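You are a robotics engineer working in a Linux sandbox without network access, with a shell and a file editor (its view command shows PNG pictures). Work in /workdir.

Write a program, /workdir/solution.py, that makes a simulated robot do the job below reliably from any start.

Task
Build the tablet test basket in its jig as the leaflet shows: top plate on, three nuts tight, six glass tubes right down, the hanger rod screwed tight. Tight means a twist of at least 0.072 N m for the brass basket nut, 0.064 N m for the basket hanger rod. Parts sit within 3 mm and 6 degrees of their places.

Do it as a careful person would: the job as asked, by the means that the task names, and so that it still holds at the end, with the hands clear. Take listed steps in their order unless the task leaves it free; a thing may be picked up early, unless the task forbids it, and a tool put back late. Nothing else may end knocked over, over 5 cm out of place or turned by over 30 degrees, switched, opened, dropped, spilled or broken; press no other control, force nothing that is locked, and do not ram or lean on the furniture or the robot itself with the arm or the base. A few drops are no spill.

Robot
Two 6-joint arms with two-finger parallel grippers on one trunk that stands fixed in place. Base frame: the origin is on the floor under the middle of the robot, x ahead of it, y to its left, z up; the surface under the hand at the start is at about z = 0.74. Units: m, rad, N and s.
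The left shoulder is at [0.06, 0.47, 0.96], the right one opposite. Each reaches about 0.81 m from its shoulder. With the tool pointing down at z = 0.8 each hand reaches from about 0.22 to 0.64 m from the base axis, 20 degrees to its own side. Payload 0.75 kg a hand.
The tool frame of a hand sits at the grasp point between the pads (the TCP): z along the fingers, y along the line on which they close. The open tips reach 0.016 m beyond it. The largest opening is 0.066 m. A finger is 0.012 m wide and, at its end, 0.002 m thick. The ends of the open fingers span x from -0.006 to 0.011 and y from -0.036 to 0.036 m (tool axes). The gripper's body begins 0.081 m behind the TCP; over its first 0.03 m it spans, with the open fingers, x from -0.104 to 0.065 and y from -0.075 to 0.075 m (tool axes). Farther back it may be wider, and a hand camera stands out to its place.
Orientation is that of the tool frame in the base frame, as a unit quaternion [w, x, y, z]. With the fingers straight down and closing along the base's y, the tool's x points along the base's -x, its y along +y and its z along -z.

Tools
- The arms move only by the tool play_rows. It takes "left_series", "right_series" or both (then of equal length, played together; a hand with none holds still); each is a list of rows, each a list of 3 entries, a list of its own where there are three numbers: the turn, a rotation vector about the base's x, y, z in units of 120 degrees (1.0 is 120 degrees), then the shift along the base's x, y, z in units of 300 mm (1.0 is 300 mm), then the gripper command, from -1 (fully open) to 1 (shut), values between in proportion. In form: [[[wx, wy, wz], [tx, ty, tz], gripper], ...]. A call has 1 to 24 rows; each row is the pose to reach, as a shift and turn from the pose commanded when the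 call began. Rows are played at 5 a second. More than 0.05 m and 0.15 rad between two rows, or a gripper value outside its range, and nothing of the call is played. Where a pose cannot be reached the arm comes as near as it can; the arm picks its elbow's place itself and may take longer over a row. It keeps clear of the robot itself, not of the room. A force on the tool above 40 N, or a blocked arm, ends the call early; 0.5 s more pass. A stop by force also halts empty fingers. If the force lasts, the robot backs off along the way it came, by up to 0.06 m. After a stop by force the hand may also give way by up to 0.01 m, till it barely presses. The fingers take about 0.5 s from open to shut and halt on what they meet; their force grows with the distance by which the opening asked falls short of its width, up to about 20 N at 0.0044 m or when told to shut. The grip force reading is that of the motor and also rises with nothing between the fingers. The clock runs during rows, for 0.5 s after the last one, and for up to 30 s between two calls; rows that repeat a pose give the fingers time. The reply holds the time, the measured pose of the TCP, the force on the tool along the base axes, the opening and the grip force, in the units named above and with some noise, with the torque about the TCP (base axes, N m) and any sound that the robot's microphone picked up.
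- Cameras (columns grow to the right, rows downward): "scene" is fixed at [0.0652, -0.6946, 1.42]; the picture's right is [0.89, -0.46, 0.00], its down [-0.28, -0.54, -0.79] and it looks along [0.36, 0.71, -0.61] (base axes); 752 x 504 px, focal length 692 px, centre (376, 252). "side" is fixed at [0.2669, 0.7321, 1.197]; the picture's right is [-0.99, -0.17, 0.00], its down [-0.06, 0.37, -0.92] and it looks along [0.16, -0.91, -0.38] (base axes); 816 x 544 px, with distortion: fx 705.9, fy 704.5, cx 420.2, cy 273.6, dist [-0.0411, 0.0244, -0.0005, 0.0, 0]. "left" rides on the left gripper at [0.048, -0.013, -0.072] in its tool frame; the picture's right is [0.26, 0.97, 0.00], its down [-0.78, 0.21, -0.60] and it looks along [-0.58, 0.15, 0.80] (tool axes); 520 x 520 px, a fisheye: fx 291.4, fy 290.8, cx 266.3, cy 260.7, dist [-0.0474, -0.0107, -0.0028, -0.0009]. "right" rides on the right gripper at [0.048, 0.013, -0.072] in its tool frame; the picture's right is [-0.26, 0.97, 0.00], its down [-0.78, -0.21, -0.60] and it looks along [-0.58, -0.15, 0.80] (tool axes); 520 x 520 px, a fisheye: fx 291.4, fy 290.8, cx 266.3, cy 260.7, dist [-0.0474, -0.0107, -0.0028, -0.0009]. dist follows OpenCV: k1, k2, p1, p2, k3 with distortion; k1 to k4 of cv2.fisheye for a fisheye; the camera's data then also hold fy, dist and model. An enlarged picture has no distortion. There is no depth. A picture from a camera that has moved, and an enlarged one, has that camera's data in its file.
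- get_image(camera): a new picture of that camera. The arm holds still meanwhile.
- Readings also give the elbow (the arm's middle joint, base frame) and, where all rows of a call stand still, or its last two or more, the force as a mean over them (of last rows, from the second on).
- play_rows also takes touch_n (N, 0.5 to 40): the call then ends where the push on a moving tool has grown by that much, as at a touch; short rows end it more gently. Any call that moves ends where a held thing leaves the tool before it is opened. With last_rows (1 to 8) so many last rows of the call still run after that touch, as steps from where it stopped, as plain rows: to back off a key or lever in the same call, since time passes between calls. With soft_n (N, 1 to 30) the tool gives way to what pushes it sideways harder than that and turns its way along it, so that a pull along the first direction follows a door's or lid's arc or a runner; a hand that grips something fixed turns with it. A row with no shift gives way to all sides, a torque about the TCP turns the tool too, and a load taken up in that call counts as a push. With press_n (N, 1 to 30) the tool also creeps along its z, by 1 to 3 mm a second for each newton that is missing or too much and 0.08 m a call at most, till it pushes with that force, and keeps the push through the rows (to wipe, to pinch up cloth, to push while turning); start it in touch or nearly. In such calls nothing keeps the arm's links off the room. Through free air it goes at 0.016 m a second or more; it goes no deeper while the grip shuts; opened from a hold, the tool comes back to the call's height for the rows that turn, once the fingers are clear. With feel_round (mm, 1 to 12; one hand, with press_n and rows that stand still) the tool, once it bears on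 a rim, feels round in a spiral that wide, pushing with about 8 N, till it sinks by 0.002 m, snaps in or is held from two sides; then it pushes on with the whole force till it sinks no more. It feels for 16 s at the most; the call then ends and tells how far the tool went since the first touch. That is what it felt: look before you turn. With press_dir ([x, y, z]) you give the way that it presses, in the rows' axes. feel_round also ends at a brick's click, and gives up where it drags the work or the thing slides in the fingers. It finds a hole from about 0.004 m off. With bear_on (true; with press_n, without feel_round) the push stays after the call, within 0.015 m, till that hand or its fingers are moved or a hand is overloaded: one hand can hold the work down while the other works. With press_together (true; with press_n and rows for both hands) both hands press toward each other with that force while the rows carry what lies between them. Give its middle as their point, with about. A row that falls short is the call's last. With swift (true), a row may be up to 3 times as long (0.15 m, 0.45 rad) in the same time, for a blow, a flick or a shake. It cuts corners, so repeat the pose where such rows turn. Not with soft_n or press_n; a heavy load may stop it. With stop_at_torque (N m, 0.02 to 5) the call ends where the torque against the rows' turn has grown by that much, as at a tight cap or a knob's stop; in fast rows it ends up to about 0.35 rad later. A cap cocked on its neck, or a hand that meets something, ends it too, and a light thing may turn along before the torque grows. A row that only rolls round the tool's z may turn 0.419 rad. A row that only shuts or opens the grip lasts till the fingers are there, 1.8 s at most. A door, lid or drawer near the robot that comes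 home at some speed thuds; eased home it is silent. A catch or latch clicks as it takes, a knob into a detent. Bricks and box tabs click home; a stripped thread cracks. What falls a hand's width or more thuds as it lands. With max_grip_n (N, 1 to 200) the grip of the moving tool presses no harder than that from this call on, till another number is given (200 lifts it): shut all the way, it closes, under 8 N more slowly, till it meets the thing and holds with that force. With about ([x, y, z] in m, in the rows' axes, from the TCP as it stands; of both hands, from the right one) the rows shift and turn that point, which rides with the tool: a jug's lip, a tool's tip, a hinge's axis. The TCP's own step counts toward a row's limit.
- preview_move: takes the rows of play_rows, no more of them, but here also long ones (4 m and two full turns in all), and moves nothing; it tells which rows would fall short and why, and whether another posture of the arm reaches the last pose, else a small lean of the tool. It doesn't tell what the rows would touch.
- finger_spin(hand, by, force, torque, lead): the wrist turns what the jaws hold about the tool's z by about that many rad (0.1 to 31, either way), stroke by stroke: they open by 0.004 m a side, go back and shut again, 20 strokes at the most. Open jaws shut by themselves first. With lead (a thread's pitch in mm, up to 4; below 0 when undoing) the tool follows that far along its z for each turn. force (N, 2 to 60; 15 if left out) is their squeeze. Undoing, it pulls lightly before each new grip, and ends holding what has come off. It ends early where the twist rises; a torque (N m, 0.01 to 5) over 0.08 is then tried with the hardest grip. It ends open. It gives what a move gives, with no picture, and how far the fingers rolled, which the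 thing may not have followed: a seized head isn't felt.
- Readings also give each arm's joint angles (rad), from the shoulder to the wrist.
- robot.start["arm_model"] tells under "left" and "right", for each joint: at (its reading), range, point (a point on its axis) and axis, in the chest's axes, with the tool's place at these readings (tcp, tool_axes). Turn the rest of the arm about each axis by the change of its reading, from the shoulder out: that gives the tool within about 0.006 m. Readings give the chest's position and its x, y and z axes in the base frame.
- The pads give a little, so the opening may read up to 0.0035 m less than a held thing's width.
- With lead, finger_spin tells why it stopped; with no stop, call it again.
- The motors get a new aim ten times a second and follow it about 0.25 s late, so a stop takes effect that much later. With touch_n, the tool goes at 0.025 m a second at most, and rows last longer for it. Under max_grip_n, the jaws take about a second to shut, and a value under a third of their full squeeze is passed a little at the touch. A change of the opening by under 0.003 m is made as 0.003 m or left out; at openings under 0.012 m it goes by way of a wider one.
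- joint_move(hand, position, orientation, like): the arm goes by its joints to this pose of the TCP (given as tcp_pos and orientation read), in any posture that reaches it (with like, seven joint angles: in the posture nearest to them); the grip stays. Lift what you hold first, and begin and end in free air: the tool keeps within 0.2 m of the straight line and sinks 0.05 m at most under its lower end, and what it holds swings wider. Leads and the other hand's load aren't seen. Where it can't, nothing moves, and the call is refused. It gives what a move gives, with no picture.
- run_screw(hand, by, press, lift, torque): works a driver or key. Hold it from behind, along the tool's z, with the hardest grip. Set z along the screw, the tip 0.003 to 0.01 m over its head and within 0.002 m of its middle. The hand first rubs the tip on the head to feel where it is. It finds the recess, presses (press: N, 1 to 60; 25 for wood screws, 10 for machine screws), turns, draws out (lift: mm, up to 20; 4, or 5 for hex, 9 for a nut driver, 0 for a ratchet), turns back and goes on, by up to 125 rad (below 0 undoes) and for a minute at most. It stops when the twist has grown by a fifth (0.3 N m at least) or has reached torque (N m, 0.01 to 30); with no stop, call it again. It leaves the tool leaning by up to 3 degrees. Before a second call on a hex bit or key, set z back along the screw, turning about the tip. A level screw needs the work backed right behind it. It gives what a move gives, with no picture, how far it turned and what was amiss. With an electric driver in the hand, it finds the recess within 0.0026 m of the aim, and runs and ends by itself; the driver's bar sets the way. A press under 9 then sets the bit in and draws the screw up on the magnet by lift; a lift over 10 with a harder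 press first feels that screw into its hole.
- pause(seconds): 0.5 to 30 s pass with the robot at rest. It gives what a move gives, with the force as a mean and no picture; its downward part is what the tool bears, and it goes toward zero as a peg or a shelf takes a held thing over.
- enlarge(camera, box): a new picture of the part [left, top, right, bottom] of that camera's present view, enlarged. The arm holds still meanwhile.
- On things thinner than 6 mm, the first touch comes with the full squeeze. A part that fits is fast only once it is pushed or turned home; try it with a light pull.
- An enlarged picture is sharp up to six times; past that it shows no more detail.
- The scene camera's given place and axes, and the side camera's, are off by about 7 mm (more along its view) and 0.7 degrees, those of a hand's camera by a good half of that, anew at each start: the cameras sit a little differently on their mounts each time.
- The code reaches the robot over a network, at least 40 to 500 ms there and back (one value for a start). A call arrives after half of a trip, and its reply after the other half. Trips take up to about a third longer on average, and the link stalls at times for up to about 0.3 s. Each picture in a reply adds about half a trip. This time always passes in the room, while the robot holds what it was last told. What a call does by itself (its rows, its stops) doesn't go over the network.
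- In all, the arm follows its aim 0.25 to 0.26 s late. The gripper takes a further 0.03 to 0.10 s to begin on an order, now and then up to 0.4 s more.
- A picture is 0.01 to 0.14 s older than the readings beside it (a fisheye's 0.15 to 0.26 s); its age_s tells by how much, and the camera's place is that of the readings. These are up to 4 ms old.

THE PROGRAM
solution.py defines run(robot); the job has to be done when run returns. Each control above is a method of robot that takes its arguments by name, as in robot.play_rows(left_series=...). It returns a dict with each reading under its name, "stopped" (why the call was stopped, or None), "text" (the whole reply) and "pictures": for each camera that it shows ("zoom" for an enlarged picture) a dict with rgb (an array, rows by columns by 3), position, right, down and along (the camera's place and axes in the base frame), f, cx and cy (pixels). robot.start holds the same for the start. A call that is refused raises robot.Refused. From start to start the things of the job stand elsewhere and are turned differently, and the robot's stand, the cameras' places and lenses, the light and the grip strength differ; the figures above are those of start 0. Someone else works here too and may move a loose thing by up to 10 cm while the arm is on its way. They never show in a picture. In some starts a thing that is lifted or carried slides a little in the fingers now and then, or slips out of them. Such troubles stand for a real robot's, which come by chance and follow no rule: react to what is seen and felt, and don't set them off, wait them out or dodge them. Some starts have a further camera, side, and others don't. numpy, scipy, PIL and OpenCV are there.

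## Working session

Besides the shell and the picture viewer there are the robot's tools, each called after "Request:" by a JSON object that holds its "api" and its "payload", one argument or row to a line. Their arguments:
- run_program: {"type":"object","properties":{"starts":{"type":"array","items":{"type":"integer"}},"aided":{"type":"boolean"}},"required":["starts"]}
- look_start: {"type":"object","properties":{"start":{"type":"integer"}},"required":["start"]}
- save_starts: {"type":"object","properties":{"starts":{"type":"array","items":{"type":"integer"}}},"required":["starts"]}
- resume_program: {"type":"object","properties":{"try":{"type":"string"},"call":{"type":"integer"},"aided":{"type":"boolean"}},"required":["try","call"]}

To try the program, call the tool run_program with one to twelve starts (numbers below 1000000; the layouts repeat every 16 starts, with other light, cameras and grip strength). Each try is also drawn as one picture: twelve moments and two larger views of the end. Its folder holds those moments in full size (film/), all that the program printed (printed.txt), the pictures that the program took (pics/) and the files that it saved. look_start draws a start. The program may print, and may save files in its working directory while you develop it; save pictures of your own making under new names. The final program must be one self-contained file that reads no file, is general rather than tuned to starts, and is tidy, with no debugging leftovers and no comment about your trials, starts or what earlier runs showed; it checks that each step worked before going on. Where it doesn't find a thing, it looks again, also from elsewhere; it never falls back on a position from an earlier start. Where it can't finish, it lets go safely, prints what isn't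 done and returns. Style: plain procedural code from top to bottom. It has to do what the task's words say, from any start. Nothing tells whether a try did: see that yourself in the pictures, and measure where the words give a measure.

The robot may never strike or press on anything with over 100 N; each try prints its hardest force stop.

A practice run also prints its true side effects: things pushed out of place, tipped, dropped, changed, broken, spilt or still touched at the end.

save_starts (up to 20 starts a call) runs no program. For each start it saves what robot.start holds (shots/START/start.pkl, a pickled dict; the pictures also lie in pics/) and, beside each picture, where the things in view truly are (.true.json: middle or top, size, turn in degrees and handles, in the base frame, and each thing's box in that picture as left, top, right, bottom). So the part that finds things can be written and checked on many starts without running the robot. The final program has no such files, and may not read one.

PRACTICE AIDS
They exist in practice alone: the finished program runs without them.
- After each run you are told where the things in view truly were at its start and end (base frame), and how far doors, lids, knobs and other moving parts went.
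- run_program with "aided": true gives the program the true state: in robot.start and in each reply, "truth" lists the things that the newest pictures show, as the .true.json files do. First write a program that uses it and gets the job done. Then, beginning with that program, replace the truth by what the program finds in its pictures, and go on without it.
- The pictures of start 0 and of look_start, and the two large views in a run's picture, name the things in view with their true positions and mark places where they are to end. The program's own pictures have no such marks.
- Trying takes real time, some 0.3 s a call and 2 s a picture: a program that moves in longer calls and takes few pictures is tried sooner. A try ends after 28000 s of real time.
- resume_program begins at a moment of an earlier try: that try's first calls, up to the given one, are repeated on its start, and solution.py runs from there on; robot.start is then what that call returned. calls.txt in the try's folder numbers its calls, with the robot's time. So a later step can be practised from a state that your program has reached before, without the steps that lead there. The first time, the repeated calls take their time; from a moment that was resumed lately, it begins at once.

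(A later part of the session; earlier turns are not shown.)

```bash
cd /workdir; cat src/c_see.py src/d_room.py
```

```text
# ---------------------------------------------------------------- pictures

def camera_pose(picture):
    u, _, v = np.linalg.svd(np.array([picture["right"], picture["down"], picture["along"]]).T)
    return pose(u @ v, picture["position"])


def pixels(view, points):
    local = apply(inverse(view["camera"]), points)
    return local[..., :2] * (view["focal"] / np.maximum(local[..., 2:], 1e-4)) + view["centre"]


def sample(image, spots):
    return cv2.remap(image, np.clip(spots, -9, 9999).astype(np.float32), None, cv2.INTER_LINEAR)


def clear_of_fingers(view, mount, size, margin=0.001):
    """A mask of the picture without its border and without the fingers."""
    mask = np.pad(np.ones(np.array(size) - 8, np.uint8), 4)
    for side in (1, -1):
        corners = [(x, side * (view["width"] / 2 + y), TIP + margin - back) for back in (0, 0.075)
                   for x in (-0.0014 - margin - 0.355 * back, 0.0084 + margin + 0.25 * back)
                   for y in (0.06 * back - margin, 0.002 + margin + 0.55 * back)]
        spots = pixels({**view, "camera": mount}, np.array(corners)).clip(-20000, 20000)
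        cv2.fillConvexPoly(mask, cv2.convexHull(spots.astype(np.int32)), 0)
    return mask


def snap(arm, box, sharpest=np.inf):
    """An enlarged picture of the hand's camera, at most of that focal length, with the posture it was taken in."""
    picture = arm["robot"].enlarge(camera=arm["hand"], box=[int(side) for side in box])["pictures"]["zoom"]
    side = int(len(picture["rgb"]) * min(sharpest / picture["f"], 1))
    scale = side / len(picture["rgb"])
    image = cv2.resize(np.sqrt(picture["rgb"].astype(np.float32) / 255), (side, side), interpolation=cv2.INTER_AREA)
    view = {"image": cv2.GaussianBlur(image, (0, 0), 0.7), "slopes": {},
            "focal": scale * picture["f"], "centre": scale * np.array([picture["cx"], picture["cy"]]) - 0.5,
            "camera": located(arm) @ arm["mount"], "q": arm["q"], "width": arm["width"]}
    return {**view, "clear": clear_of_fingers(view, arm["mount"], (side, side))}


def look_at(arm, centre, radius):
    """A picture that just holds the ball round centre."""
    focal, middle, size = arm["lens"]
    local = apply(inverse(located(arm) @ arm["mount"]), centre)
    angle = np.arctan2(length(local[:2]), local[2])
    half = np.clip(focal * radius / length(local), 45, 150)
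    middle = np.clip(middle + focal * angle * (1 - 0.05 * angle ** 2) * unit(local[:2]), half + 30, size - half - 30)
    corner, half = np.round(middle - half), round(half)
    return snap(arm, [*corner, *(corner + 2 * half)], 5000 * length(local))


def in_sight(view, points):
    return sample(view["clear"], pixels(view, points)[None])[0] > 0


# ---------------------------------------------------------------- outlines
# An outline is an array of edge points: place, tangent, and the way to the brighter side (zero if unknown).

def circle(eye, radius, z, centre=(0, 0), count=24, arc=(0, 180), bright=0):
    """arc is in degrees from the side that faces the eye; bright is 1 outside and -1 inside."""
    half = np.radians(arc[0] + (np.arange(count // 2) + 0.5) / (count // 2) * (arc[1] - arc[0]))
    angles = heading(eye[:2] - centre) + np.r_[half, -half]
    out = np.stack([np.cos(angles), np.sin(angles), 0 * angles], 1)
    return np.stack([[*centre, z] + radius * out, out[:, [1, 0, 2]] * [-1, 1, 0], bright * out], 1)


def segment(start, end, count, bright=(0, 0, 0)):
    start, end = np.array(start, float), np.array(end, float)
    places = start + (np.arange(count)[:, None] + 0.5) / count * (end - start)
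    return np.stack([places, 0 * places + unit(end - start), 0 * places + bright], 1)


def flanks(eye, radius, low, high, centre=(0, 0), count=8, bright=0):
    """The two sides of a cylinder as the eye sees them."""
    spread = np.arccos(min(radius / (length(eye[:2] - centre) + 1e-9), 1))
    lines = []
    for angle in heading(eye[:2] - centre) + np.array([spread, -spread]):
        out = np.array([np.cos(angle), np.sin(angle), 0])
        lines.append(segment([*centre, low] + radius * out, [*centre, high] + radius * out, count, bright * out))
    return np.vstack(lines)


def finger_edges(eye, width):
    lines = []
    for side in (1, -1):
        y = side * width / 2
        lines.append(segment((0.0084, y + side * 0.002, TIP), (0.01449, y + side * 0.01505, TIP - 0.03), 14))
        if side * eye[1] < width / 2 - 0.002:
            lines.append(segment((-0.0014, y, TIP), (-0.0227, y + side * 0.00588, TIP - 0.06), 20))
            lines.append(segment((0.0006, y, TIP), (0.0064, y, TIP), 5))
    return np.vstack(lines)


def jig_edges(eye):
    lines = [circle(eye, 0.0489, 0.010, count=60, arc=(70, 180), bright=1), circle(eye, 0.0489, 0.003, count=36, arc=(0, 75), bright=1)]
    for quarter in range(4):
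        out, along = rot_z(quarter * np.pi / 2)[:, :2].T * JIG_HALF
        lines.append(segment(out - along, out + along, 24, -unit(out)))
        if eye @ unit(out) > JIG_HALF + 0.01:
            for end in (1, -1):
                lines.append(segment(out + end * along - JIG_TOP * UP, out + 0.3 * end * along - JIG_TOP * UP, 8))
    for post in POSTS:
        lines += [flanks(eye, 0.0045, 0.010, SHOULDER, post, 12), circle(eye, 0.0045, SHOULDER, post, 12),
                  flanks(eye, 0.00185, SHOULDER + 0.003, STUD_TOP - 0.001, post, 6)]
    for socket in SOCKETS:
        lines += [circle(eye, 0.01375, 0.010, socket, 20), circle(eye, 0.013, FLOOR, socket, 8, (120, 180))]
    return np.vstack(lines)


def plate_edges(eye):
    lines = [circle(eye, 0.049, PLATE_TOP, count=50, arc=(70, 180), bright=1), circle(eye, 0.049, 0, count=36, arc=(0, 80), bright=1),
             circle(eye, 0.007, BOSS_TOP, count=20, bright=-1)]
    for socket in SOCKETS:
        lines += [circle(eye, 0.0136, PLATE_TOP, socket, 24), circle(eye, 0.013, 0, socket, 12, (110, 180))]
    return np.vstack(lines + [circle(eye, 0.0033, PLATE_TOP, post, 12) for post in POSTS])


def nut_edges(eye):
    top = eye[2] > 0.0065
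    return np.vstack([circle(eye, 0.0076, NUT_TOP, count=40), flanks(eye, 0.0076, 0.004, NUT_TOP - 0.001),
                      circle(eye, 0.0076, 0.003, count=40), circle(eye, 0.0064, 0, count=30),
                      circle(eye, 0.00225, NUT_TOP if top else 0, count=16, bright=1)])


def rod_edges(eye):
    return np.vstack([circle(eye, 0.0109, ROD_TOP, count=40), circle(eye, 0.0109, KNOB_FOOT, count=40),
                      flanks(eye, 0.0109, KNOB_FOOT + 0.001, ROD_TOP - 0.001), flanks(eye, 0.004, 0.015, KNOB_FOOT, count=20)])


def tube_edges(eye):
    """Both faces of the wall, and both borders of the two white rims."""
    lines = [flanks(eye, radius, 0.004, TUBE_TOP - 0.004, count=12) for radius in (TUBE_RADIUS, 0.0106)]
    for z in (0.0006, TUBE_TOP - 0.0006):
        places, tangents, _ = np.moveaxis(circle(eye, 0.01155, z), 1, 0)
        across = unit(np.cross(tangents, eye - places))
        lines += [np.stack([places + side * 0.0012 * across, tangents, -side * across], 1) for side in (1, -1)]
    return np.vstack(lines)


EDGES = {"jig": jig_edges, "plate": plate_edges, "nut": nut_edges, "rod": rod_edges, "tube": tube_edges}

# The opaque cylinders of each kind: centre, radius, bottom, top, centres of tube holes.
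DRUMS = {"jig": [((0, 0), 0.0489, 0, 0.010, SOCKETS)] + [(post, 0.0045, 0.010, SHOULDER, ()) for post in POSTS],
         "plate": [((0, 0), 0.049, 0, PLATE_TOP, SOCKETS), ((0, 0), 0.007, PLATE_TOP, BOSS_TOP, ())],
         "nut": [((0, 0), 0.0076, 0.003, NUT_TOP, ()), ((0, 0), 0.0064, 0, 0.003, ())],
         "rod": [((0, 0), 0.0109, KNOB_FOOT, ROD_TOP, ()), ((0, 0), 0.004, 0, KNOB_FOOT, ())],
         "tube": []}


def hidden(thing, eye, points, margin=0.0002):
    to_thing = inverse(thing["pose"])
    points = apply(to_thing, points)
    rays = apply(to_thing, eye) - points + 1e-9
    result = np.zeros(len(points), bool)
    for centre, radius, bottom, top, holes in DRUMS[thing["kind"]]:
        ends = np.sort((np.array([[bottom + margin], [top - margin]]) - points[:, 2]) / rays[:, 2], 0).clip(0, 1)
        flat = points[:, :2] - centre
        nearest = np.clip(-(flat * rays[:, :2]).sum(1) / (rays[:, :2] ** 2).sum(1), *ends)
        hit = (ends[0] < ends[1]) & (((flat + nearest[:, None] * rays[:, :2]) ** 2).sum(1) < (radius - margin) ** 2)
        for hole in holes:
            hit &= (((flat + ends[..., None] * rays[:, :2] - hole) ** 2).sum(2) > 0.0139 ** 2).any(0)
        result |= hit
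    return result


def carried(frame, edges):
    return edges @ frame[:3, :3].T + np.outer([1, 0, 0], frame[:3, 3])


def moved(things, move):
    return [{**thing, "pose": move @ thing["pose"]} for thing in things]


def outline(view, things, others=()):
    """The edges of the things that the view should show."""
    eye = view["camera"][:3, 3]
    edges = np.vstack([carried(thing["pose"], EDGES[thing["kind"]](apply(inverse(thing["pose"]), eye))) for thing in things])
    edges = edges[in_sight(view, edges[:, 0])]
    for thing in [*things, *others]:
        edges = edges[~hidden(thing, eye, edges[:, 0])]
    return edges


# ---------------------------------------------------------------- matching outlines to pictures

def edge_pixels(view, edges):
    """Pixel, unit normal toward the brighter side, and whether that side is known."""
    spots = pixels(view, edges[:, 0])
    normals = unit(pixels(view, edges[:, 0] + 1e-4 * edges[:, 1]) - spots)[:, ::-1] * [1, -1]
    lean = ((pixels(view, edges[:, 0] + 1e-4 * edges[:, 2]) - spots) * normals).sum(1)
    return spots, np.where(lean[:, None] < 0, -normals, normals), np.abs(lean) > 1e-4


def doubled(normals):
    return np.stack([normals[:, 0] ** 2 - normals[:, 1] ** 2, 2 * normals[:, 0] * normals[:, 1]], 1)


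def nearest_edges(view, spots, normals, signed, reach):
    """Offset along each normal to the best edge in the picture, and its contrast if it runs the right way."""
    offsets = np.arange(-np.ceil(reach) - 1, np.ceil(reach) + 1.01, 0.5)
    lines = spots[:, None] + offsets[:, None] * normals[:, None]
    aside = (normals[:, ::-1] * [1, -1])[:, None]
    profile = sum(sample(view["image"], lines + k * aside) for k in (-1.2, 0, 1.2)) / 3
    change = profile[:, 2:] - profile[:, :-2]
    contrast = np.linalg.norm(change, axis=2) * ~(signed[:, None] & (change.sum(2) < 0))
    before, here, after = contrast[:, :-2], contrast[:, 1:-1], contrast[:, 2:]
    merit = np.sqrt(here) * ((here >= before) & (here > after)) * np.exp(-(offsets[2:-2] / reach) ** 2)
    best = np.arange(len(spots)), merit.argmax(1)
    bend = np.minimum(before[best] - 2 * here[best] + after[best], -1e-9)
    gap = offsets[2:-2][best[1]] + np.clip(0.25 * (before[best] - after[best]) / bend, -0.5, 0.5)
    slopes = unit(sample(slope_field(view, 0.5), (spots + gap[:, None] * normals)[None])[0])
    return gap, here[best] * (merit[best] > 0) * ((slopes * doubled(normals)).sum(1) > 0.75)


def fit(views, shape, pivot, spread, reach):
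    """The rigid move that lays shape(view, move) on the pictures' edges, and the share of edges that match.

    spread is how far the move may turn about and shift along the axes of the pivot; reach is the first search range.
    """
    six, spread = np.zeros(6), np.array(spread, float) + 1e-7
    for share in (1, 0.7, 0.45, 0.28, 0.15, 0, 0):
        now = pivot @ nudge(six)
        rows, gaps, weights = [np.zeros((0, 6))], [[]], [[]]
        widest = 2.0
        for view in views:
            edges = shape(view, now @ inverse(pivot))
            if len(edges) < 8:
                continue
            spots, normals, signed = edge_pixels(view, edges)
            slopes = np.stack([((pixels(view, edges[:, 0] + 1e-5 * axis) - spots) * normals).sum(1) / 1e-5 for axis in pivot[:3, :3].T], 1)
            width = max(share * reach * np.median(np.linalg.norm(slopes, axis=1)), 2.0)
            gap, contrast = nearest_edges(view, spots, normals, signed, width)
            levers = (edges[:, 0] - now[:3, 3]) @ pivot[:3, :3]
            rows.append(np.hstack([np.cross(levers, slopes), slopes]) * spread)
            gaps.append(gap)
            weights.append(np.clip((contrast - 0.008) / 0.04, 0, 1))
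            widest = max(widest, width)
        rows, gaps, weights = np.vstack(rows), np.concatenate(gaps), np.concatenate(weights)
        step = np.zeros(6)
        for turn in range(6):
            scale = max(widest * 0.6 * 0.7 ** turn, 0.6)
            trust = weights / (1 + ((gaps - rows @ step) / scale) ** 2) ** 2 / (4 * scale ** 2)
            step = np.linalg.solve(rows.T @ (trust[:, None] * rows) + np.eye(6), rows.T @ (trust * gaps) - six / spread)
        six = six + step * spread
    matched = (np.abs(gaps - rows @ step) < 0.9) * np.minimum(3 * weights, 1)
    return pivot @ nudge(six) @ inverse(pivot), matched.sum() / max(len(matched), 30)


def slope_field(view, blur):
    """Direction of the picture's edges as a doubled angle, at full length from a modest contrast on."""
    blur = max(round(blur * 2) / 2, 0.5)
    if blur not in view["slopes"]:
        view["slopes"][blur] = doubled_slopes(cv2.GaussianBlur(view["image"], (0, 0), blur), 0.05 / (1 + blur))
    return view["slopes"][blur]


def doubled_slopes(image, full):
    across, down = cv2.Sobel(image, -1, 1, 0, scale=1 / 8), cv2.Sobel(image, -1, 0, 1, scale=1 / 8)
    field = np.dstack([(across * across - down * down).sum(2), (2 * across * down).sum(2)])
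    power = np.linalg.norm(field, axis=2, keepdims=True)
    return field / (power + full ** 2)


def scan(views, things, others, turns, span, step, pivot=None):
    """The best move among the turns about the pivot, each with all shifts within span along its x and y."""
    pivot, best = pose(None, things[0]["pose"][:3, 3]) if pivot is None else pivot, (-np.inf, None)
    ticks = np.arange(-round(span / step), round(span / step) + 1) * step
    shifts = np.stack(np.meshgrid(ticks, ticks), -1).reshape(-1, 2) @ pivot[:3, :2].T
    for turn in turns:
        move = pivot @ turn @ inverse(pivot)
        total, count = np.zeros(len(shifts)), 0
        for view in views:
            edges = outline(view, moved(things, move), others)
            edges = edges[::len(edges) // 150 + 1]
            if len(edges) < 8:
                continue
            wanted = doubled(edge_pixels(view, edges)[1])
            blur = 0.45 * step * view["focal"] / length(edges[:, 0].mean(0) - view["camera"][:3, 3])
            total += np.einsum("spk,pk->s", sample(slope_field(view, blur), pixels(view, shifts[:, None] + edges[:, 0])), wanted)
            count += len(edges)
        total /= max(count, 30)
        if total.max() > best[0]:
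            best = (total.max(), shift(*shifts[total.argmax()]) @ move)
    return best[1]


def match(views, things, others, spread, reach, pivot=None):
    """Fit things as one body. Returns its move and the share of its edges that match."""
    pivot = things[0]["pose"] if pivot is None else pivot
    return fit(views, lambda view, move: outline(view, moved(things, move), others), pivot, spread, reach)


# ---------------------------------------------------------------- calibration

ERROR_SPREAD = np.r_[[0.05] * 6, 0.03, 0.03, 0.01, [0.005] * 3, [0.001] * 3]
LOOKOUTS = [(0.27, 0.16), (0.27, -0.02), (0.27, 0.32), (0.40, 0.10)]


def resting_place(arm):
    return pose(aim(0), (0.30, 0.42 * SIDE[arm["hand"]], 1.03))


def go_high(arm, tool):
    """Move through the free air above everything on the table."""
    q = joints_for(arm, tool)
    return within_reach(q) and follow(arm, by_joints(arm["q"], q) + [q])


def measure_mount(arm):
    """Find the camera's place on the hand from the outlines of the fingers."""
    views = []
    for opening in (0.030, 0.048, FULL_OPENING):
        set_fingers(arm, opening)
        views.append({**snap(arm, [130, 110, 400, 380]), "camera": arm["mount"]})
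    eye, best = arm["mount"][:3, 3], (0, None)
    for first in (shift(), shift(0.004), shift(-0.004), shift(y=0.004), shift(y=-0.004)):
        for reach, turn in ((0.005, 0.003), (0.001, 0.01)):
            move, share = fit(views, lambda view, move: carried(move @ first, finger_edges(eye, view["width"])),
                              pose(None, eye), [turn] * 3 + [0.005] * 3, reach)
            first = move @ first
        if share > best[0]:
            best = (share, first)
        if share > 0.8:
            break
    if best[0] > 0.5:
        arm["mount"] = inverse(best[1]) @ arm["mount"]
    return best[0] > 0.5


def calibrate(job, arm):
    """Fit the arm's errors to all camera poses that the jig has given."""
    def misfit(scaled):
        trial, rows = {**arm, "error": scaled * ERROR_SPREAD}, [scaled]
        for q, jig_in_camera in arm["fixes"]:
            off = inverse(job["basket"][0]["pose"]) @ located(trial, q) @ arm["mount"] @ jig_in_camera
            rows += [apply(off, 0.04 * UP) / 0.0005 - 80 * UP, cv2.Rodrigues(off[:3, :3])[0].ravel() / 0.003]
        return np.concatenate(rows)
    arm["error"] = least_squares(misfit, arm["error"] / ERROR_SPREAD, loss="soft_l1", f_scale=2, max_nfev=12).x * ERROR_SPREAD


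def laid_flat(view, image, z, low, step, size):
    """An image of the view laid on the level plane at height z, in cells of one step from low on."""
    lens = np.array([[view["focal"], 0, view["centre"][0]], [0, view["focal"], view["centre"][1]], [0, 0, 1]])
    plane = np.array([[step, 0, low[0]], [0, step, low[1]], [0, 0, z], [0, 0, 1]])
    warp = lens @ inverse(view["camera"])[:3] @ plane
    flat = cv2.warpPerspective(image, warp, size, flags=cv2.INTER_LINEAR | cv2.WARP_INVERSE_MAP)
    flat[np.add.outer(warp[2, 1] * np.arange(size[1]), warp[2, 0] * np.arange(size[0])) < 0.02 - warp[2, 2]] = 0
    return flat


def peaks(score, apart, floor, most):
    tops = np.argwhere((score >= cv2.dilate(score, np.ones((2 * apart + 1,) * 2))) & (score > floor))
    return sorted(map(tuple, tops), key=lambda top: -score[top])[:most]


def jig_guesses(view):
    """Poses of light squares with a dark disc in them."""
    low, step, usual = np.array([0.2, -0.4]), 0.004, np.median(view["image"].min(2))
    grey = laid_flat(view, (view["image"].min(2) - usual) * view["clear"], TABLE + JIG_TOP, low, step, (140, 210))
    x, y = np.meshgrid(*[np.arange(-24, 25) * step] * 2)
    yaws, scores = np.radians(np.arange(-45, 45, 10)), []
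    for yaw in yaws:
        square = np.maximum(abs(x * np.cos(yaw) + y * np.sin(yaw)), abs(y * np.cos(yaw) - x * np.sin(yaw)))
        zones = [(np.hypot(x, y) > 0.055) & (square < 0.058), np.hypot(x, y) < 0.045, (square > 0.068) & (square < 0.082)]
        light, disc, around = [cv2.filter2D(grey, -1, zone / zone.sum()) for zone in zones]
        scores.append(np.minimum(light - disc, light - around))
    return [pose(rot_z(yaws[np.argmax(scores, 0)[top]]), [*(low + step * np.array(top[::-1])), TABLE + JIG_TOP])
            for top in peaks(np.max(scores, 0), 10, 0.03, 3)]


def match_basket(view, basket, others, doubt):
    """The move that lays the basket on the picture when the camera's place is in doubt by that much."""
    move = np.eye(4)
    if doubt > 0.002:
        tries = [shift(z=z * doubt) @ pose(rot_z(yaw * doubt)) for z in (-1, -0.5, 0, 0.5, 1) for yaw in (-5, -2.5, 0, 2.5, 5)]
        move = scan([view], basket, others, tries if doubt > 0.008 else [np.eye(4)], doubt, max(doubt / 8, 0.001))
        move = match([view], moved(basket, move), others, [3 * doubt] * 3 + [doubt] * 3, 0.004)[0] @ move
    better, share = match([view], moved(basket, move), others, [0.01] * 3 + [0.003] * 3, 0.0015)
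    return better @ move, share


def add_fix(job, arm, view, seen):
    arm["fixes"].append((view["q"], inverse(view["camera"]) @ seen))
    calibrate(job, arm)


def find_jig(job, arm):
    """Look for the jig with an arm that is not yet calibrated."""
    for x, y in LOOKOUTS:
        place = np.array([x, y * SIDE[arm["hand"]], 0.99])
        if not go_high(arm, pose(aim(-0.5 * SIDE[arm["hand"]], 0.4), place)):
            continue
        arm["measured"] = arm.get("measured") or measure_mount(arm)
        for guess in jig_guesses(snap(arm, [110, 60, 410, 360])) if arm["measured"] else []:
            view = look_at(arm, guess[:3, 3] + 0.02 * UP, 0.12)
            jigs = [{"kind": "jig", "pose": guess @ pose(rot_z(quarter * np.pi / 2))} for quarter in range(4)]
            fits = [(*match_basket(view, [jig], [], 0.02), jig["pose"]) for jig in jigs]
            move, share, start = max(fits, key=lambda result: result[1])
            if share > 0.55:
                seen = move @ start
                if not job["basket"]:
                    job["basket"].append({"kind": "jig", "pose": pose(rot_z(heading(seen[:, 0])), [*seen[:2, 3], TABLE + JIG_TOP])})
                add_fix(job, arm, view, seen)
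                return True
    return False


def sight_jig(job, arm, doubt):
    """Take the jig from where the hand is, and improve the calibration with it."""
    view = look_at(arm, job["basket"][0]["pose"][:3, 3] + 0.02 * UP, 0.095 + doubt)
    move, share = match_basket(view, [job["basket"][0]], [], doubt)
    if share > 0.55:
        add_fix(job, arm, view, move @ job["basket"][0]["pose"])
    return share > 0.55


def facing_jig(job, arm, turn, distance, height, slant):
    """A tool pose turned about the jig from the shoulder's side, with the jig slant ahead of the fingers."""
    centre = job["basket"][0]["pose"][:3, 3]
    yaw = heading(centre - shoulder(arm["hand"])) + turn * SIDE[arm["hand"]]
    for back in np.arange(distance, 0.4, 0.02):
        tilt = np.clip(np.arctan2(back + 0.06, height + 0.05) - slant, 0, 0.8)
        tool = pose(aim(yaw, tilt), centre + rot_z(yaw) @ [-back, 0, height])
        if within_reach(joints_for(arm, tool)):
            break
    return tool


def calibrate_arm(job, arm):
    if not find_jig(job, arm):
        return False
    for turn, distance, height, slant in ((0, 0.12, 0.2, 0.1), (0.7, 0.12, 0.17, 0.5), (0.9, 0.06, 0.17, 0.0),
                                          (0, 0.02, 0.15, 0.5), (-0.5, 0.04, 0.16, -0.1), (-0.2, 0.16, 0.15, 0.2)):
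        if go_high(arm, facing_jig(job, arm, turn, distance, height, slant)):
            sight_jig(job, arm, 0.016 if len(arm["fixes"]) < 4 else 0.006)
    return len(arm["fixes"]) >= 4


def anchor_room(job, arm):
    """Lay the room's axes on this arm's base."""
    pivot = pose(None, shoulder(arm["hand"]))
    back = pivot @ pose(rot_z(-arm["error"][0])) @ inverse(pivot) @ shift(*-arm["error"][6:8])
    job["basket"][0]["pose"] = back @ job["basket"][0]["pose"]
    arm["error"][[0, 6, 7]] = 0
```

```bash
cd /workdir; cat src/e_find.py src/f_plan.py
```

```text
# ---------------------------------------------------------------- finding the loose parts

MAP_LOW, MAP_STEP, MAP_SIZE = np.array([0.17, -0.51]), 0.0015, (370, 750)
LENGTH = {"plate": BOSS_STUD_TOP, "nut": NUT_TOP, "tube": TUBE_TOP, "rod": ROD_TOP}
RADIUS = {"plate": 0.049, "nut": 0.0078, "tube": TUBE_RADIUS, "rod": 0.011}
CONVINCING = {"plate": 0.4, "nut": 0.32, "tube": 0.28, "rod": 0.33}


def middle(thing):
    return apply(thing["pose"], LENGTH[thing["kind"]] / 2 * UP)


def upright(thing):
    return thing["pose"][2, 2] > 0.95


def light_lines(image):
    lines = cv2.morphologyEx(image.min(2), cv2.MORPH_TOPHAT, cv2.getStructuringElement(cv2.MORPH_ELLIPSE, (11, 11)))
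    return np.clip((lines - 0.01) / 0.08, 0, 1)


def any_edges(image):
    return np.linalg.norm(doubled_slopes(image, 0.02), axis=2)


def brassy(image):
    red, green, blue = np.moveaxis(image, 2, 0)
    return np.clip((np.minimum(red, green) - blue) / (red + 0.05) / 0.12 - 1, 0, 1) * (red > green)


def reddish(image):
    red, green, blue = np.moveaxis(image, 2, 0)
    return np.clip((red - np.maximum(green, blue)) / (red + 0.05) / 0.12 - 1.5, 0, 1)


def not_table(image):
    red, green, blue = np.moveaxis(image, 2, 0)
    return np.clip(2.5 - (2 * green - red - blue) / (green + 0.05) / 0.06, 0, 1)


def maps_of(views, clue, heights):
    """The mean of a clue over all views, on level planes at these heights above the table."""
    sums = np.zeros((len(heights), *MAP_SIZE[::-1], 2), np.float32)
    for view in views:
        layer = np.dstack([cv2.GaussianBlur(clue(view["image"]), (0, 0), 1.0) * view["clear"], view["clear"]]).astype(np.float32)
        for total, height in zip(sums, heights):
            total += laid_flat(view, layer, TABLE + height, MAP_LOW, MAP_STEP, MAP_SIZE)
    return sums[..., 0] / (sums[..., 1] + 0.3)


def ring_score(plane, rings, band):
    """How much more the plane shows on the rings (centre, radius) than beside them."""
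    half = int((max(length(centre) + radius for centre, radius in rings) + 3 * band) / MAP_STEP)
    cells = np.stack(np.meshgrid(*[np.arange(-half, half + 1) * MAP_STEP] * 2), -1)
    off = np.min([abs(np.linalg.norm(cells - centre, axis=2) - radius) for centre, radius in rings], 0)
    on, beside = off < band, (off > 1.6 * band) & (off < 3 * band)
    return cv2.filter2D(plane, -1, on / on.sum() - beside / beside.sum(), borderType=cv2.BORDER_CONSTANT)


def best_spots(scores, apart, floor, most):
    """Peaks over a list of score maps, as (which map, x and y)."""
    scores = np.array(scores)
    return [(int(scores[:, row, column].argmax()), MAP_LOW + MAP_STEP * np.array([column, row]))
            for row, column in peaks(scores.max(0), int(apart / MAP_STEP), floor, most)]


def lying(yaw, slope=0.0):
    return pose(rot_z(yaw) @ rot_y(np.pi / 2 - slope))


def standing_guesses(views):
    """Guesses as (kind, pose, doubt about its place, turns to try from that pose)."""
    still, guesses = [np.eye(4)], []
    feet = (0, 0.008)
    rims = [ring_score(plane, [((0, 0), 0.0112)], 0.0013) for plane in maps_of(views, light_lines, np.add(feet, TUBE_TOP))]
    for which, spot in best_spots(rims, 0.012, 0.07, 14):
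        guesses.append(("tube", shift(*spot, TABLE + feet[which]), 0.003, still))
    faces, yaws = maps_of(views, any_edges, [PLATE_TOP])[0], np.radians(np.arange(0, 60, 6))
    plates = [ring_score(faces, [((0, 0), 0.049)] + [(rot_z(yaw)[:2, :2] @ socket, 0.0136) for socket in SOCKETS], 0.0015) for yaw in yaws]
    for which, spot in best_spots(plates, 0.04, 0.06, 3):
        guesses += [("plate", pose(rot_z(yaws[which] + half), [*spot, TABLE]), 0.003, still) for half in (0, np.pi / 3)]
    for _, spot in best_spots([ring_score(maps_of(views, brassy, [0.009])[0], [((0, 0), 0)], 0.007)], 0.008, 0.2, 8):
        guesses.append(("nut", shift(*spot, TABLE), 0.003, still))
    for _, spot in best_spots([ring_score(maps_of(views, reddish, [0.089])[0], [((0, 0), 0)], 0.01)], 0.02, 0.2, 4):
        guesses.append(("rod", shift(*spot, TABLE + 0.005), 0.003, still))
    return guesses


def lying_tube_guesses(views):
    """Find pairs of long lines a tube's width apart."""
    sums, fine = np.zeros((*MAP_SIZE[::-1], 3), np.float32), (2 * MAP_SIZE[0], 2 * MAP_SIZE[1])
    for view in views:
        flat = laid_flat(view, np.dstack([view["image"], view["clear"]]), TABLE + 0.015, MAP_LOW, MAP_STEP / 2, fine)
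        clear = cv2.erode(flat[..., 3], np.ones((5, 5)))[..., None]
        sums += cv2.resize(np.dstack([doubled_slopes(flat[..., :3], 0.006) * clear, clear]), MAP_SIZE, interpolation=cv2.INTER_AREA)
    field = sums[..., :2] / (sums[..., 2:] + 1)
    x, y = np.meshgrid(*[np.arange(-28, 29) * MAP_STEP] * 2)
    yaws, scores = np.radians(np.arange(0, 180, 7.5)), []
    for yaw in yaws:
        along, across = x * np.cos(yaw) + y * np.sin(yaw), y * np.cos(yaw) - x * np.sin(yaw)
        lines = field @ np.float32([-np.cos(2 * yaw), -np.sin(2 * yaw)])
        bands = [(abs(along) < 0.033) & (abs(across - off) < 0.004) for off in (-0.012, 0.012, -0.025, 0.025)]
        left, right, *beside = [cv2.filter2D(lines, -1, band / band.sum()) for band in bands]
        scores.append(np.minimum(left, right) - np.clip(beside, 0, 1).mean(0))
    rests = [(0.012, 0.012), (0.012, 0.021), (0.021, 0.012), (0.012, 0.03), (0.03, 0.012), (0.02, 0.02)]
    return [("tube", shift(*spot, TABLE), 0.021,
             [shift(z=(a + b) / 2) @ lying(yaws[which] + off, np.arcsin((b - a) / TUBE_TOP)) @ shift(z=-TUBE_TOP / 2)
              for a, b in rests for off in (-0.1, 0, 0.1)]) for which, spot in best_spots(scores, 0.025, 0.1, 14)]


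def fallen_guesses(views, kind):
    if kind == "tube":
        return lying_tube_guesses(views)
    clue, radius, at = (brassy, 0.0076, NUT_TOP / 2) if kind == "nut" else (reddish, 0.0109, 0.082)
    turns = [lying(yaw, 0.05 * (kind == "rod")) @ shift(z=-at) for yaw in np.radians(np.arange(0, 360, 6 if kind == "rod" else 15))]
    spots = best_spots([ring_score(maps_of(views, clue, [1.2 * radius])[0], [((0, 0), 0)], 0.9 * radius)], 0.01, 0.2, 6)
    return [(kind, shift(*spot, TABLE + radius), 0.004, turns) for _, spot in spots if kind != "plate"]


def freedom(thing, doubt, tip=0.004):
    """How far a fit may turn and shift a part that rests on the table."""
    if upright(thing):
        return [tip, tip, 0.05 * (thing["kind"] == "plate"), doubt, doubt, 0.0015]
    return [0.08, 0.08, 0, doubt, doubt, doubt]


def confirm(views, kind, start, doubt, turns, others):
    """Fit a guess in the views that show it best. Returns the thing and the share of its edges that match."""
    thing = {"kind": kind, "pose": start}
    spots = axis_points({"kind": kind, "pose": start @ turns[0]})
    views = [view for view in views if in_sight(view, spots).any()]
    views = sorted(views, key=lambda view: length(view["camera"][:3, 3] - spots[3]) / view["focal"] / in_sight(view, spots).mean() ** 2)[:5]
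    thing = moved([thing], scan(views, [thing], others, turns, doubt, 0.001 + doubt / 28))[0]
    move, share = match(views, [thing], others, freedom(thing, 0.003), 0.002)
    return moved([thing], move)[0], share


def axis_points(thing, count=7):
    return apply(thing["pose"], np.outer(np.linspace(0.1, 0.9, count), LENGTH[thing["kind"]] * UP))


def overlap(a, b):
    apart = np.linalg.norm(axis_points(a)[:, None] - axis_points(b), axis=2).min()
    return apart < 0.75 * (RADIUS[a["kind"]] + RADIUS[b["kind"]])


def find_parts(views, wanted, basket):
    """The best supported loose parts, at most wanted[kind] of each."""
    found = []

    def accept(guesses):
        results = [confirm(views, *guess, basket) for guess in guesses
                   if wanted[guess[0]] and length(guess[1][:2, 3] - basket[0]["pose"][:2, 3]) > 0.05]
        for thing, share in sorted(results, key=lambda result: -result[1]):
            room = wanted[thing["kind"]] - sum(other["kind"] == thing["kind"] for other in found)
            if room and share > CONVINCING[thing["kind"]] and not any(overlap(thing, other) for other in found):
                found.append(thing)

    accept(standing_guesses(views))
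    for kind in ("tube", "nut", "rod"):
        if sum(thing["kind"] == kind for thing in found) < wanted[kind]:
            accept(fallen_guesses(views, kind))
    return found


def free_table(views, things):
    """For each cell of the map, how far it is to anything low that isn't one of the parts."""
    free = (maps_of(views, lambda image: 1 - not_table(image), [0.008])[0] > 0.4).astype(np.uint8)
    for thing in things:
        if thing["kind"] in ("plate", "nut") or not upright(thing):
            for point in axis_points(thing):
                centre = np.round((point[:2] - MAP_LOW) / MAP_STEP).astype(int).tolist()
                cv2.circle(free, centre, int((RADIUS[thing["kind"]] + 0.005 * upright(thing)) / MAP_STEP), 1, -1)
    return cv2.distanceTransform(cv2.morphologyEx(free, cv2.MORPH_CLOSE, np.ones((5, 5))), cv2.DIST_L2, 5) * MAP_STEP


# ---------------------------------------------------------------- keeping clear

PAD = np.array([0.0035, 0.0, TIP])
CLUTTER_TOP = TABLE + 0.026
PILLARS = {"jig": [((0, 0), 0.049, 0.010)] + [(post, 0.0045, STUD_TOP) for post in POSTS],
           "plate": [((0, 0), 0.049, PLATE_TOP), ((0, 0), 0.007, BOSS_TOP), ((0, 0), 0.0025, BOSS_STUD_TOP)],
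           **{kind: [((0, 0), RADIUS[kind], LENGTH[kind])] for kind in ("nut", "tube", "rod")}}


def lattice(xs, ys, zs):
    return np.stack(np.meshgrid(xs, ys, zs), -1).reshape(-1, 3)


def hand_points(opening):
    """Points on the gripper in the tool's frame, and the extra room that each wants."""
    fingers = np.vstack([lattice(np.linspace(-0.0014 - 0.355 * back, 0.0084 + 0.3 * back, 3 + int(back / 0.015)),
                                 side * (opening / 2 + np.array([0.098 * back, 0.002 + 0.45 * back])), [TIP - back])
                         for side in (1, -1) for back in (0, 0.003, 0.006, 0.01, 0.015, 0.022, 0.03, 0.04, 0.055, 0.07)])
    across = np.linspace(-0.03, 0.03, 5)
    body = np.vstack([lattice([-0.035, -0.012, 0.012, 0.035], np.linspace(-0.075, 0.075, 9), [-0.081]),
                      lattice([0.045, 0.066], across, [-0.07]), lattice([0.068], across, [-0.095]),
                      lattice(np.linspace(-0.11, -0.05, 4), across, [-0.095]),
                      lattice([-0.035, 0.035], [-0.035, 0.035], [-0.13, -0.18, -0.23])])
    return np.vstack([fingers, body]), np.r_[0.08 * (TIP - fingers[:, 2]), np.full(len(body), 0.006)]


def part_points(thing):
    angles, radius = np.radians(np.arange(0, 360, 20)), RADIUS[thing["kind"]]
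    ring = np.stack([radius * np.cos(angles), radius * np.sin(angles), 0 * angles], 1)
    heights = [0] if thing["kind"] == "plate" else np.linspace(0, LENGTH[thing["kind"]], 4)
    return apply(thing["pose"], np.vstack([ring + z * UP for z in heights] + [ring / 2]))


def surroundings(job, target, without=None):
    """What stands near: upright cylinders (x, y, radius, top), and the x from which the leaflet may lean away."""
    rows = []
    for thing in job["basket"] + [other for other in job["loose"] if other is not without]:
        radius = RADIUS.get(thing["kind"])
        if upright(thing):
            rows += [[*apply(thing["pose"], [*centre, 0])[:2], size, thing["pose"][2, 3] + top] for centre, size, top in PILLARS[thing["kind"]]]
        else:
            rows += [[x, y, radius, z + radius] for x, y, z in axis_points(thing)]
    return {"pillars": np.array(rows), "free": job["free"], "leaflet": max(job["basket"][0]["pose"][0, 3] + 0.11, target[0] + 0.03)}


def room_at(free, points):
    return sample(free, ((points[..., :2] - MAP_LOW) / MAP_STEP).reshape(1, -1, 2))[0]


def clearance(around, points, extra=0.0):
    pillars = around["pillars"]
    aside = np.c_[np.linalg.norm(points[:, None, :2] - pillars[:, :2], axis=2) - pillars[:, 2], room_at(around["free"], points)]
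    above = points[:, 2:] - np.r_[pillars[:, 3], CLUTTER_TOP]
    gaps = np.where((aside > 0) & (above > 0), np.hypot(aside, above), np.maximum(aside, above)).min(1)
    height = points[:, 2] - TABLE
    leaflet = 0.7 * (height + around["leaflet"] - points[:, 0])
    trunk = np.maximum(points[:, 0] - 0.17, points[:, 2] - 0.91)
    return float((np.min([gaps, height + 0.004, leaflet, trunk], 0) - extra).min())


def reachable_near(arm, tool):
    """The joints for this pose, or for the nearest one on the way to the shoulder."""
    inward = unit((shoulder(arm["hand"]) - tool[:3, 3]) * [1, 1, 0])
    for back in np.arange(0, 0.15, 0.003):
        q = joints_for(arm, shift(*(back * inward)) @ tool)
        if q[2] > JOINT_LOW[2] - 0.06:
            break
    return q


def travel(job, arm, goal, opening=None):
    """Go up, across and down to the goal, no higher than the things on the table ask for."""
    start = located(arm)
    around = surroundings(job, np.maximum(start[:3, 3], goal[:3, 3]))
    points, extra = hand_points(max(arm["width"], opening or 0))
    if arm["held"]:
        points = np.vstack([points, part_points(arm["held"])])
        extra = np.pad(extra, (0, len(points) - len(extra)))
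    for level in np.arange(min(start[2, 3], goal[2, 3]), 1.06, 0.012):
        ups = [[reachable_near(arm, shift(z=rise) @ end) for rise in np.linspace(0, max(level - end[2, 3], 0), int(max(level - end[2, 3], 0) / 0.025) + 2)]
               for end in (start, goal)]
        across = by_joints(ups[0][-1], ups[1][-1])
        checks = np.linspace(ups[0][-1], ups[1][-1], 3 * len(across))
        if all(clearance(around, apply(located(arm, q), points), extra) > 0.013 for q in checks):
            break
    rise = ups[0][1:] + ups[0][-1:] if level > start[2, 3] else []
    if rise and opening is not None and not follow(arm, rise):
        return False
    path = (rise if opening is None else []) + across + (ups[1][::-1] if level > goal[2, 3] else [])
    return follow(arm, path, None if opening is None else grip_for(opening))


def make_way(job, arm):
    for other in job["arms"]:
        if other is not arm and length(located(other)[:3, 3] - resting_place(other)[:3, 3]) > 0.04:
            travel(job, other, resting_place(other), FULL_OPENING)


def survey(job):
    """Look over the whole table with both hands and list the loose parts afresh."""
    views = []
    for arm in sorted(job["arms"], key=lambda arm: abs(located(arm)[1, 3])):
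        make_way(job, arm)
        side = SIDE[arm["hand"]]
        columns = side * np.array([0.08, 0.26, 0.44] if side > 0 else [0.0, 0.16, 0.32]) + job["surveys"] % 3 * 0.03 * side
        for x, tilt, order in ((0.28, 0.0, 1), (0.33, 0.3, -1), (0.45, 0.35, 1)):
            for y in columns[::order]:
                tools = [pose(aim(-yaw * side, tilt + more), (x, y, 1.02)) for yaw, more in ((0.15, 0), (0.6, 0.1), (0.7, 0.3))]
                tools = [tool for tool in tools if within_reach(joints_for(arm, tool))]
                if tools and travel(job, arm, tools[0], FULL_OPENING):
                    views += [snap(arm, [100, 55, 290, 245]), snap(arm, [230, 55, 420, 245])]
    job["surveys"] += 1
    wanted = {kind: count - len(fitted(job, kind)) for kind, count in NEEDED.items()}
    job["loose"] = find_parts(views, wanted, job["basket"])
    job["free"] = free_table(views, job["loose"])
    return len(job["loose"]) == sum(wanted.values())


# ---------------------------------------------------------------- choosing a grasp

NEEDED = {"plate": 1, "nut": 3, "tube": 6, "rod": 1}
SPINS = np.radians(np.arange(0, 360, 10))
TILTS = np.radians([0, 10, 20, 28, 36, 44, 52, 62, 72, -44, -52])
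GRIP_HEIGHT = {"plate": 0.0095, "nut": 0.005, "tube": TUBE_TOP - 0.010, "rod": 0.078}
GRIP_WIDTH = {"plate": 0.014, "nut": 0.0152, "tube": 0.0248, "rod": 0.0218}
LEAD_IN = {"plate": STUD_TOP - SHOULDER, "nut": STUD_TOP - SHOULDER - PLATE_TOP,
           "tube": SHOULDER + PLATE_TOP + NUT_TOP - FLOOR, "rod": BOSS_STUD_TOP - BOSS_TOP}
HOVER = 0.035


def fitted(job, kind):
    return [thing for thing in job["basket"] if thing["kind"] == kind]


def open_seats(job, kind):
    """The poses in the basket that still lack a part of this kind."""
    jig = job["basket"][0]["pose"]
    places = {"plate": [(0, 0, SHOULDER)], "nut": [(*post, SHOULDER + PLATE_TOP) for post in POSTS],
              "tube": [(*socket, FLOOR) for socket in SOCKETS], "rod": [(0, 0, SHOULDER + BOSS_TOP)]}[kind]
    seats = [jig @ shift(*place) for place in places]
    return [seat for seat in seats if all(length(seat[:2, 3] - thing["pose"][:2, 3]) > 0.01 for thing in fitted(job, kind))]


def hold_on(thing, spin, tilt):
    """The tool's pose when it grips the thing; one that lies is gripped past its axis."""
    turn = aim(spin, tilt)
    deeper = 0 if upright(thing) else 0.5 * RADIUS[thing["kind"]]
    height = GRIP_HEIGHT[thing["kind"]] + 0.003 * abs(np.sin(tilt))
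    return thing["pose"] @ pose(turn, height * UP - turn @ (PAD - deeper * UP))


def posture_cost(arm, tool, rise):
    low, high = joints_for(arm, tool), joints_for(arm, shift(z=rise) @ tool)
    if not (within_reach(low) and within_reach(high)):
        return np.inf
    return (max(0.95 - min(low[2], high[2]), 0) / 0.35) ** 2 + (low[5] / 2.5) ** 2 + (low[3] / 2) ** 2


def crowding_cost(gap):
    return np.inf if gap < 0.0005 else (max(0.009 - gap, 0) / 0.004) ** 2


def grasp_costs(job, thing, rise, spare, without=None):
    """The cost of having the hand on the thing, by arm, tilt and spin, with the fingers open by spare."""
    around = surroundings(job, thing["pose"][:3, 3], without)
    points, extra = hand_points(GRIP_WIDTH[thing["kind"]] + spare)
    costs = np.full((2, len(TILTS), len(SPINS)), np.inf)
    for tilt, spin in np.ndindex(costs.shape[1:]):
        tool = hold_on(thing, SPINS[spin], TILTS[tilt])
        if abs(tool[2, 1]) > 0.1 or tool[2, 2] > -0.25:
            continue
        postures = np.array([posture_cost(arm, tool, rise) for arm in job["arms"]])
        if postures.min() < np.inf:
            costs[:, tilt, spin] = postures + (1 + tool[2, 2]) * 4 + crowding_cost(clearance(around, apply(tool, points), extra))
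    return costs


def best_pairing(kind, first, second):
    """The cheapest hold that suits both cost tables: total cost, arm, tilt, first spin, second spin."""
    period = len(SPINS) // 3 if kind == "plate" else 1
    first, second = [costs.reshape(*costs.shape[:2], -1, period) for costs in (first, second)]
    totals = first.min(2) + second.min(2)
    arm, tilt, phase = np.unravel_index(totals.argmin(), totals.shape)
    spins = [SPINS[costs[arm, tilt, :, phase].argmin() * period + phase] for costs in (first, second)]
    return totals.min(), arm, TILTS[tilt], *spins


def resting_spots(job, kind, count=4):
    """Free places on the table that both hands reach."""
    spots = lattice(np.arange(0.25, 0.46, 0.015), np.arange(-0.2, 0.21, 0.015), [TABLE])
    pillars = surroundings(job, spots[0])["pillars"]
    room = np.minimum(room_at(job["free"], spots), (np.linalg.norm(spots[:, None, :2] - pillars[:, :2], axis=2) - pillars[:, 2]).min(1) - 0.015)
    far = np.maximum(*[np.linalg.norm(spots - shoulder(hand), axis=1) for hand in HANDS])
    chosen = []
    for index in np.argsort(far - 2 * np.minimum(room - RADIUS[kind], 0.04)):
        if len(chosen) < count and room[index] > RADIUS[kind] + 0.012 and all(length(spots[index] - spot) > 0.05 for spot in chosen):
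            chosen.append(spots[index])
    return [shift(*spot) for spot in chosen]


def either_end_up(thing):
    if upright(thing) or thing["kind"] != "tube":
        return [thing]
    return [thing, {**thing, "pose": thing["pose"] @ shift(z=TUBE_TOP) @ pose(rot_y(np.pi))}]


def plan_move(job, kind):
    """The next move toward the most awkward open seat: into it, or to a place from which that is easier."""
    seats = [(seat, grasp_costs(job, {"kind": kind, "pose": shift(z=0.002) @ seat}, LEAD_IN[kind] + 0.01, 0.004))
             for seat in open_seats(job, kind)]
    seats = [entry for entry in seats if entry[1].min() < np.inf]
    if not seats:
        return None
    seat, seat_costs = max(seats, key=lambda entry: entry[1].min())
    sources = [(thing, version, grasp_costs(job, version, HOVER, 0.012, thing))
               for thing in job["loose"] if thing["kind"] == kind for version in either_end_up(thing)]
    plans = []

    def offer(source, goal, costs, more, final):
        cost, arm, tilt, take, put = best_pairing(kind, source[2], costs)
        plans.append({"cost": cost + more + 2 * source[0].get("failures", 0), "arm": job["arms"][arm], "thing": source[0], "version": source[1],
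                      "tilt": tilt, "take": take, "goal": goal @ pose(rot_z(put - take)), "final": final})

    for source in sources:
        if upright(source[0]) or kind != "tube":
            offer(source, seat, seat_costs, 0, True)
    if min([plan["cost"] for plan in plans] + [np.inf]) > 4:
        for spot in resting_spots(job, kind):
            costs = grasp_costs(job, {"kind": kind, "pose": spot}, HOVER, 0.012)
            onward = best_pairing(kind, costs, seat_costs)[0]
            for source in sources:
                offer(source, spot, costs, onward + 2.5, False)
    plans = [plan for plan in plans if plan["cost"] < np.inf]
    return min(plans, key=lambda plan: plan["cost"]) if plans else None
```

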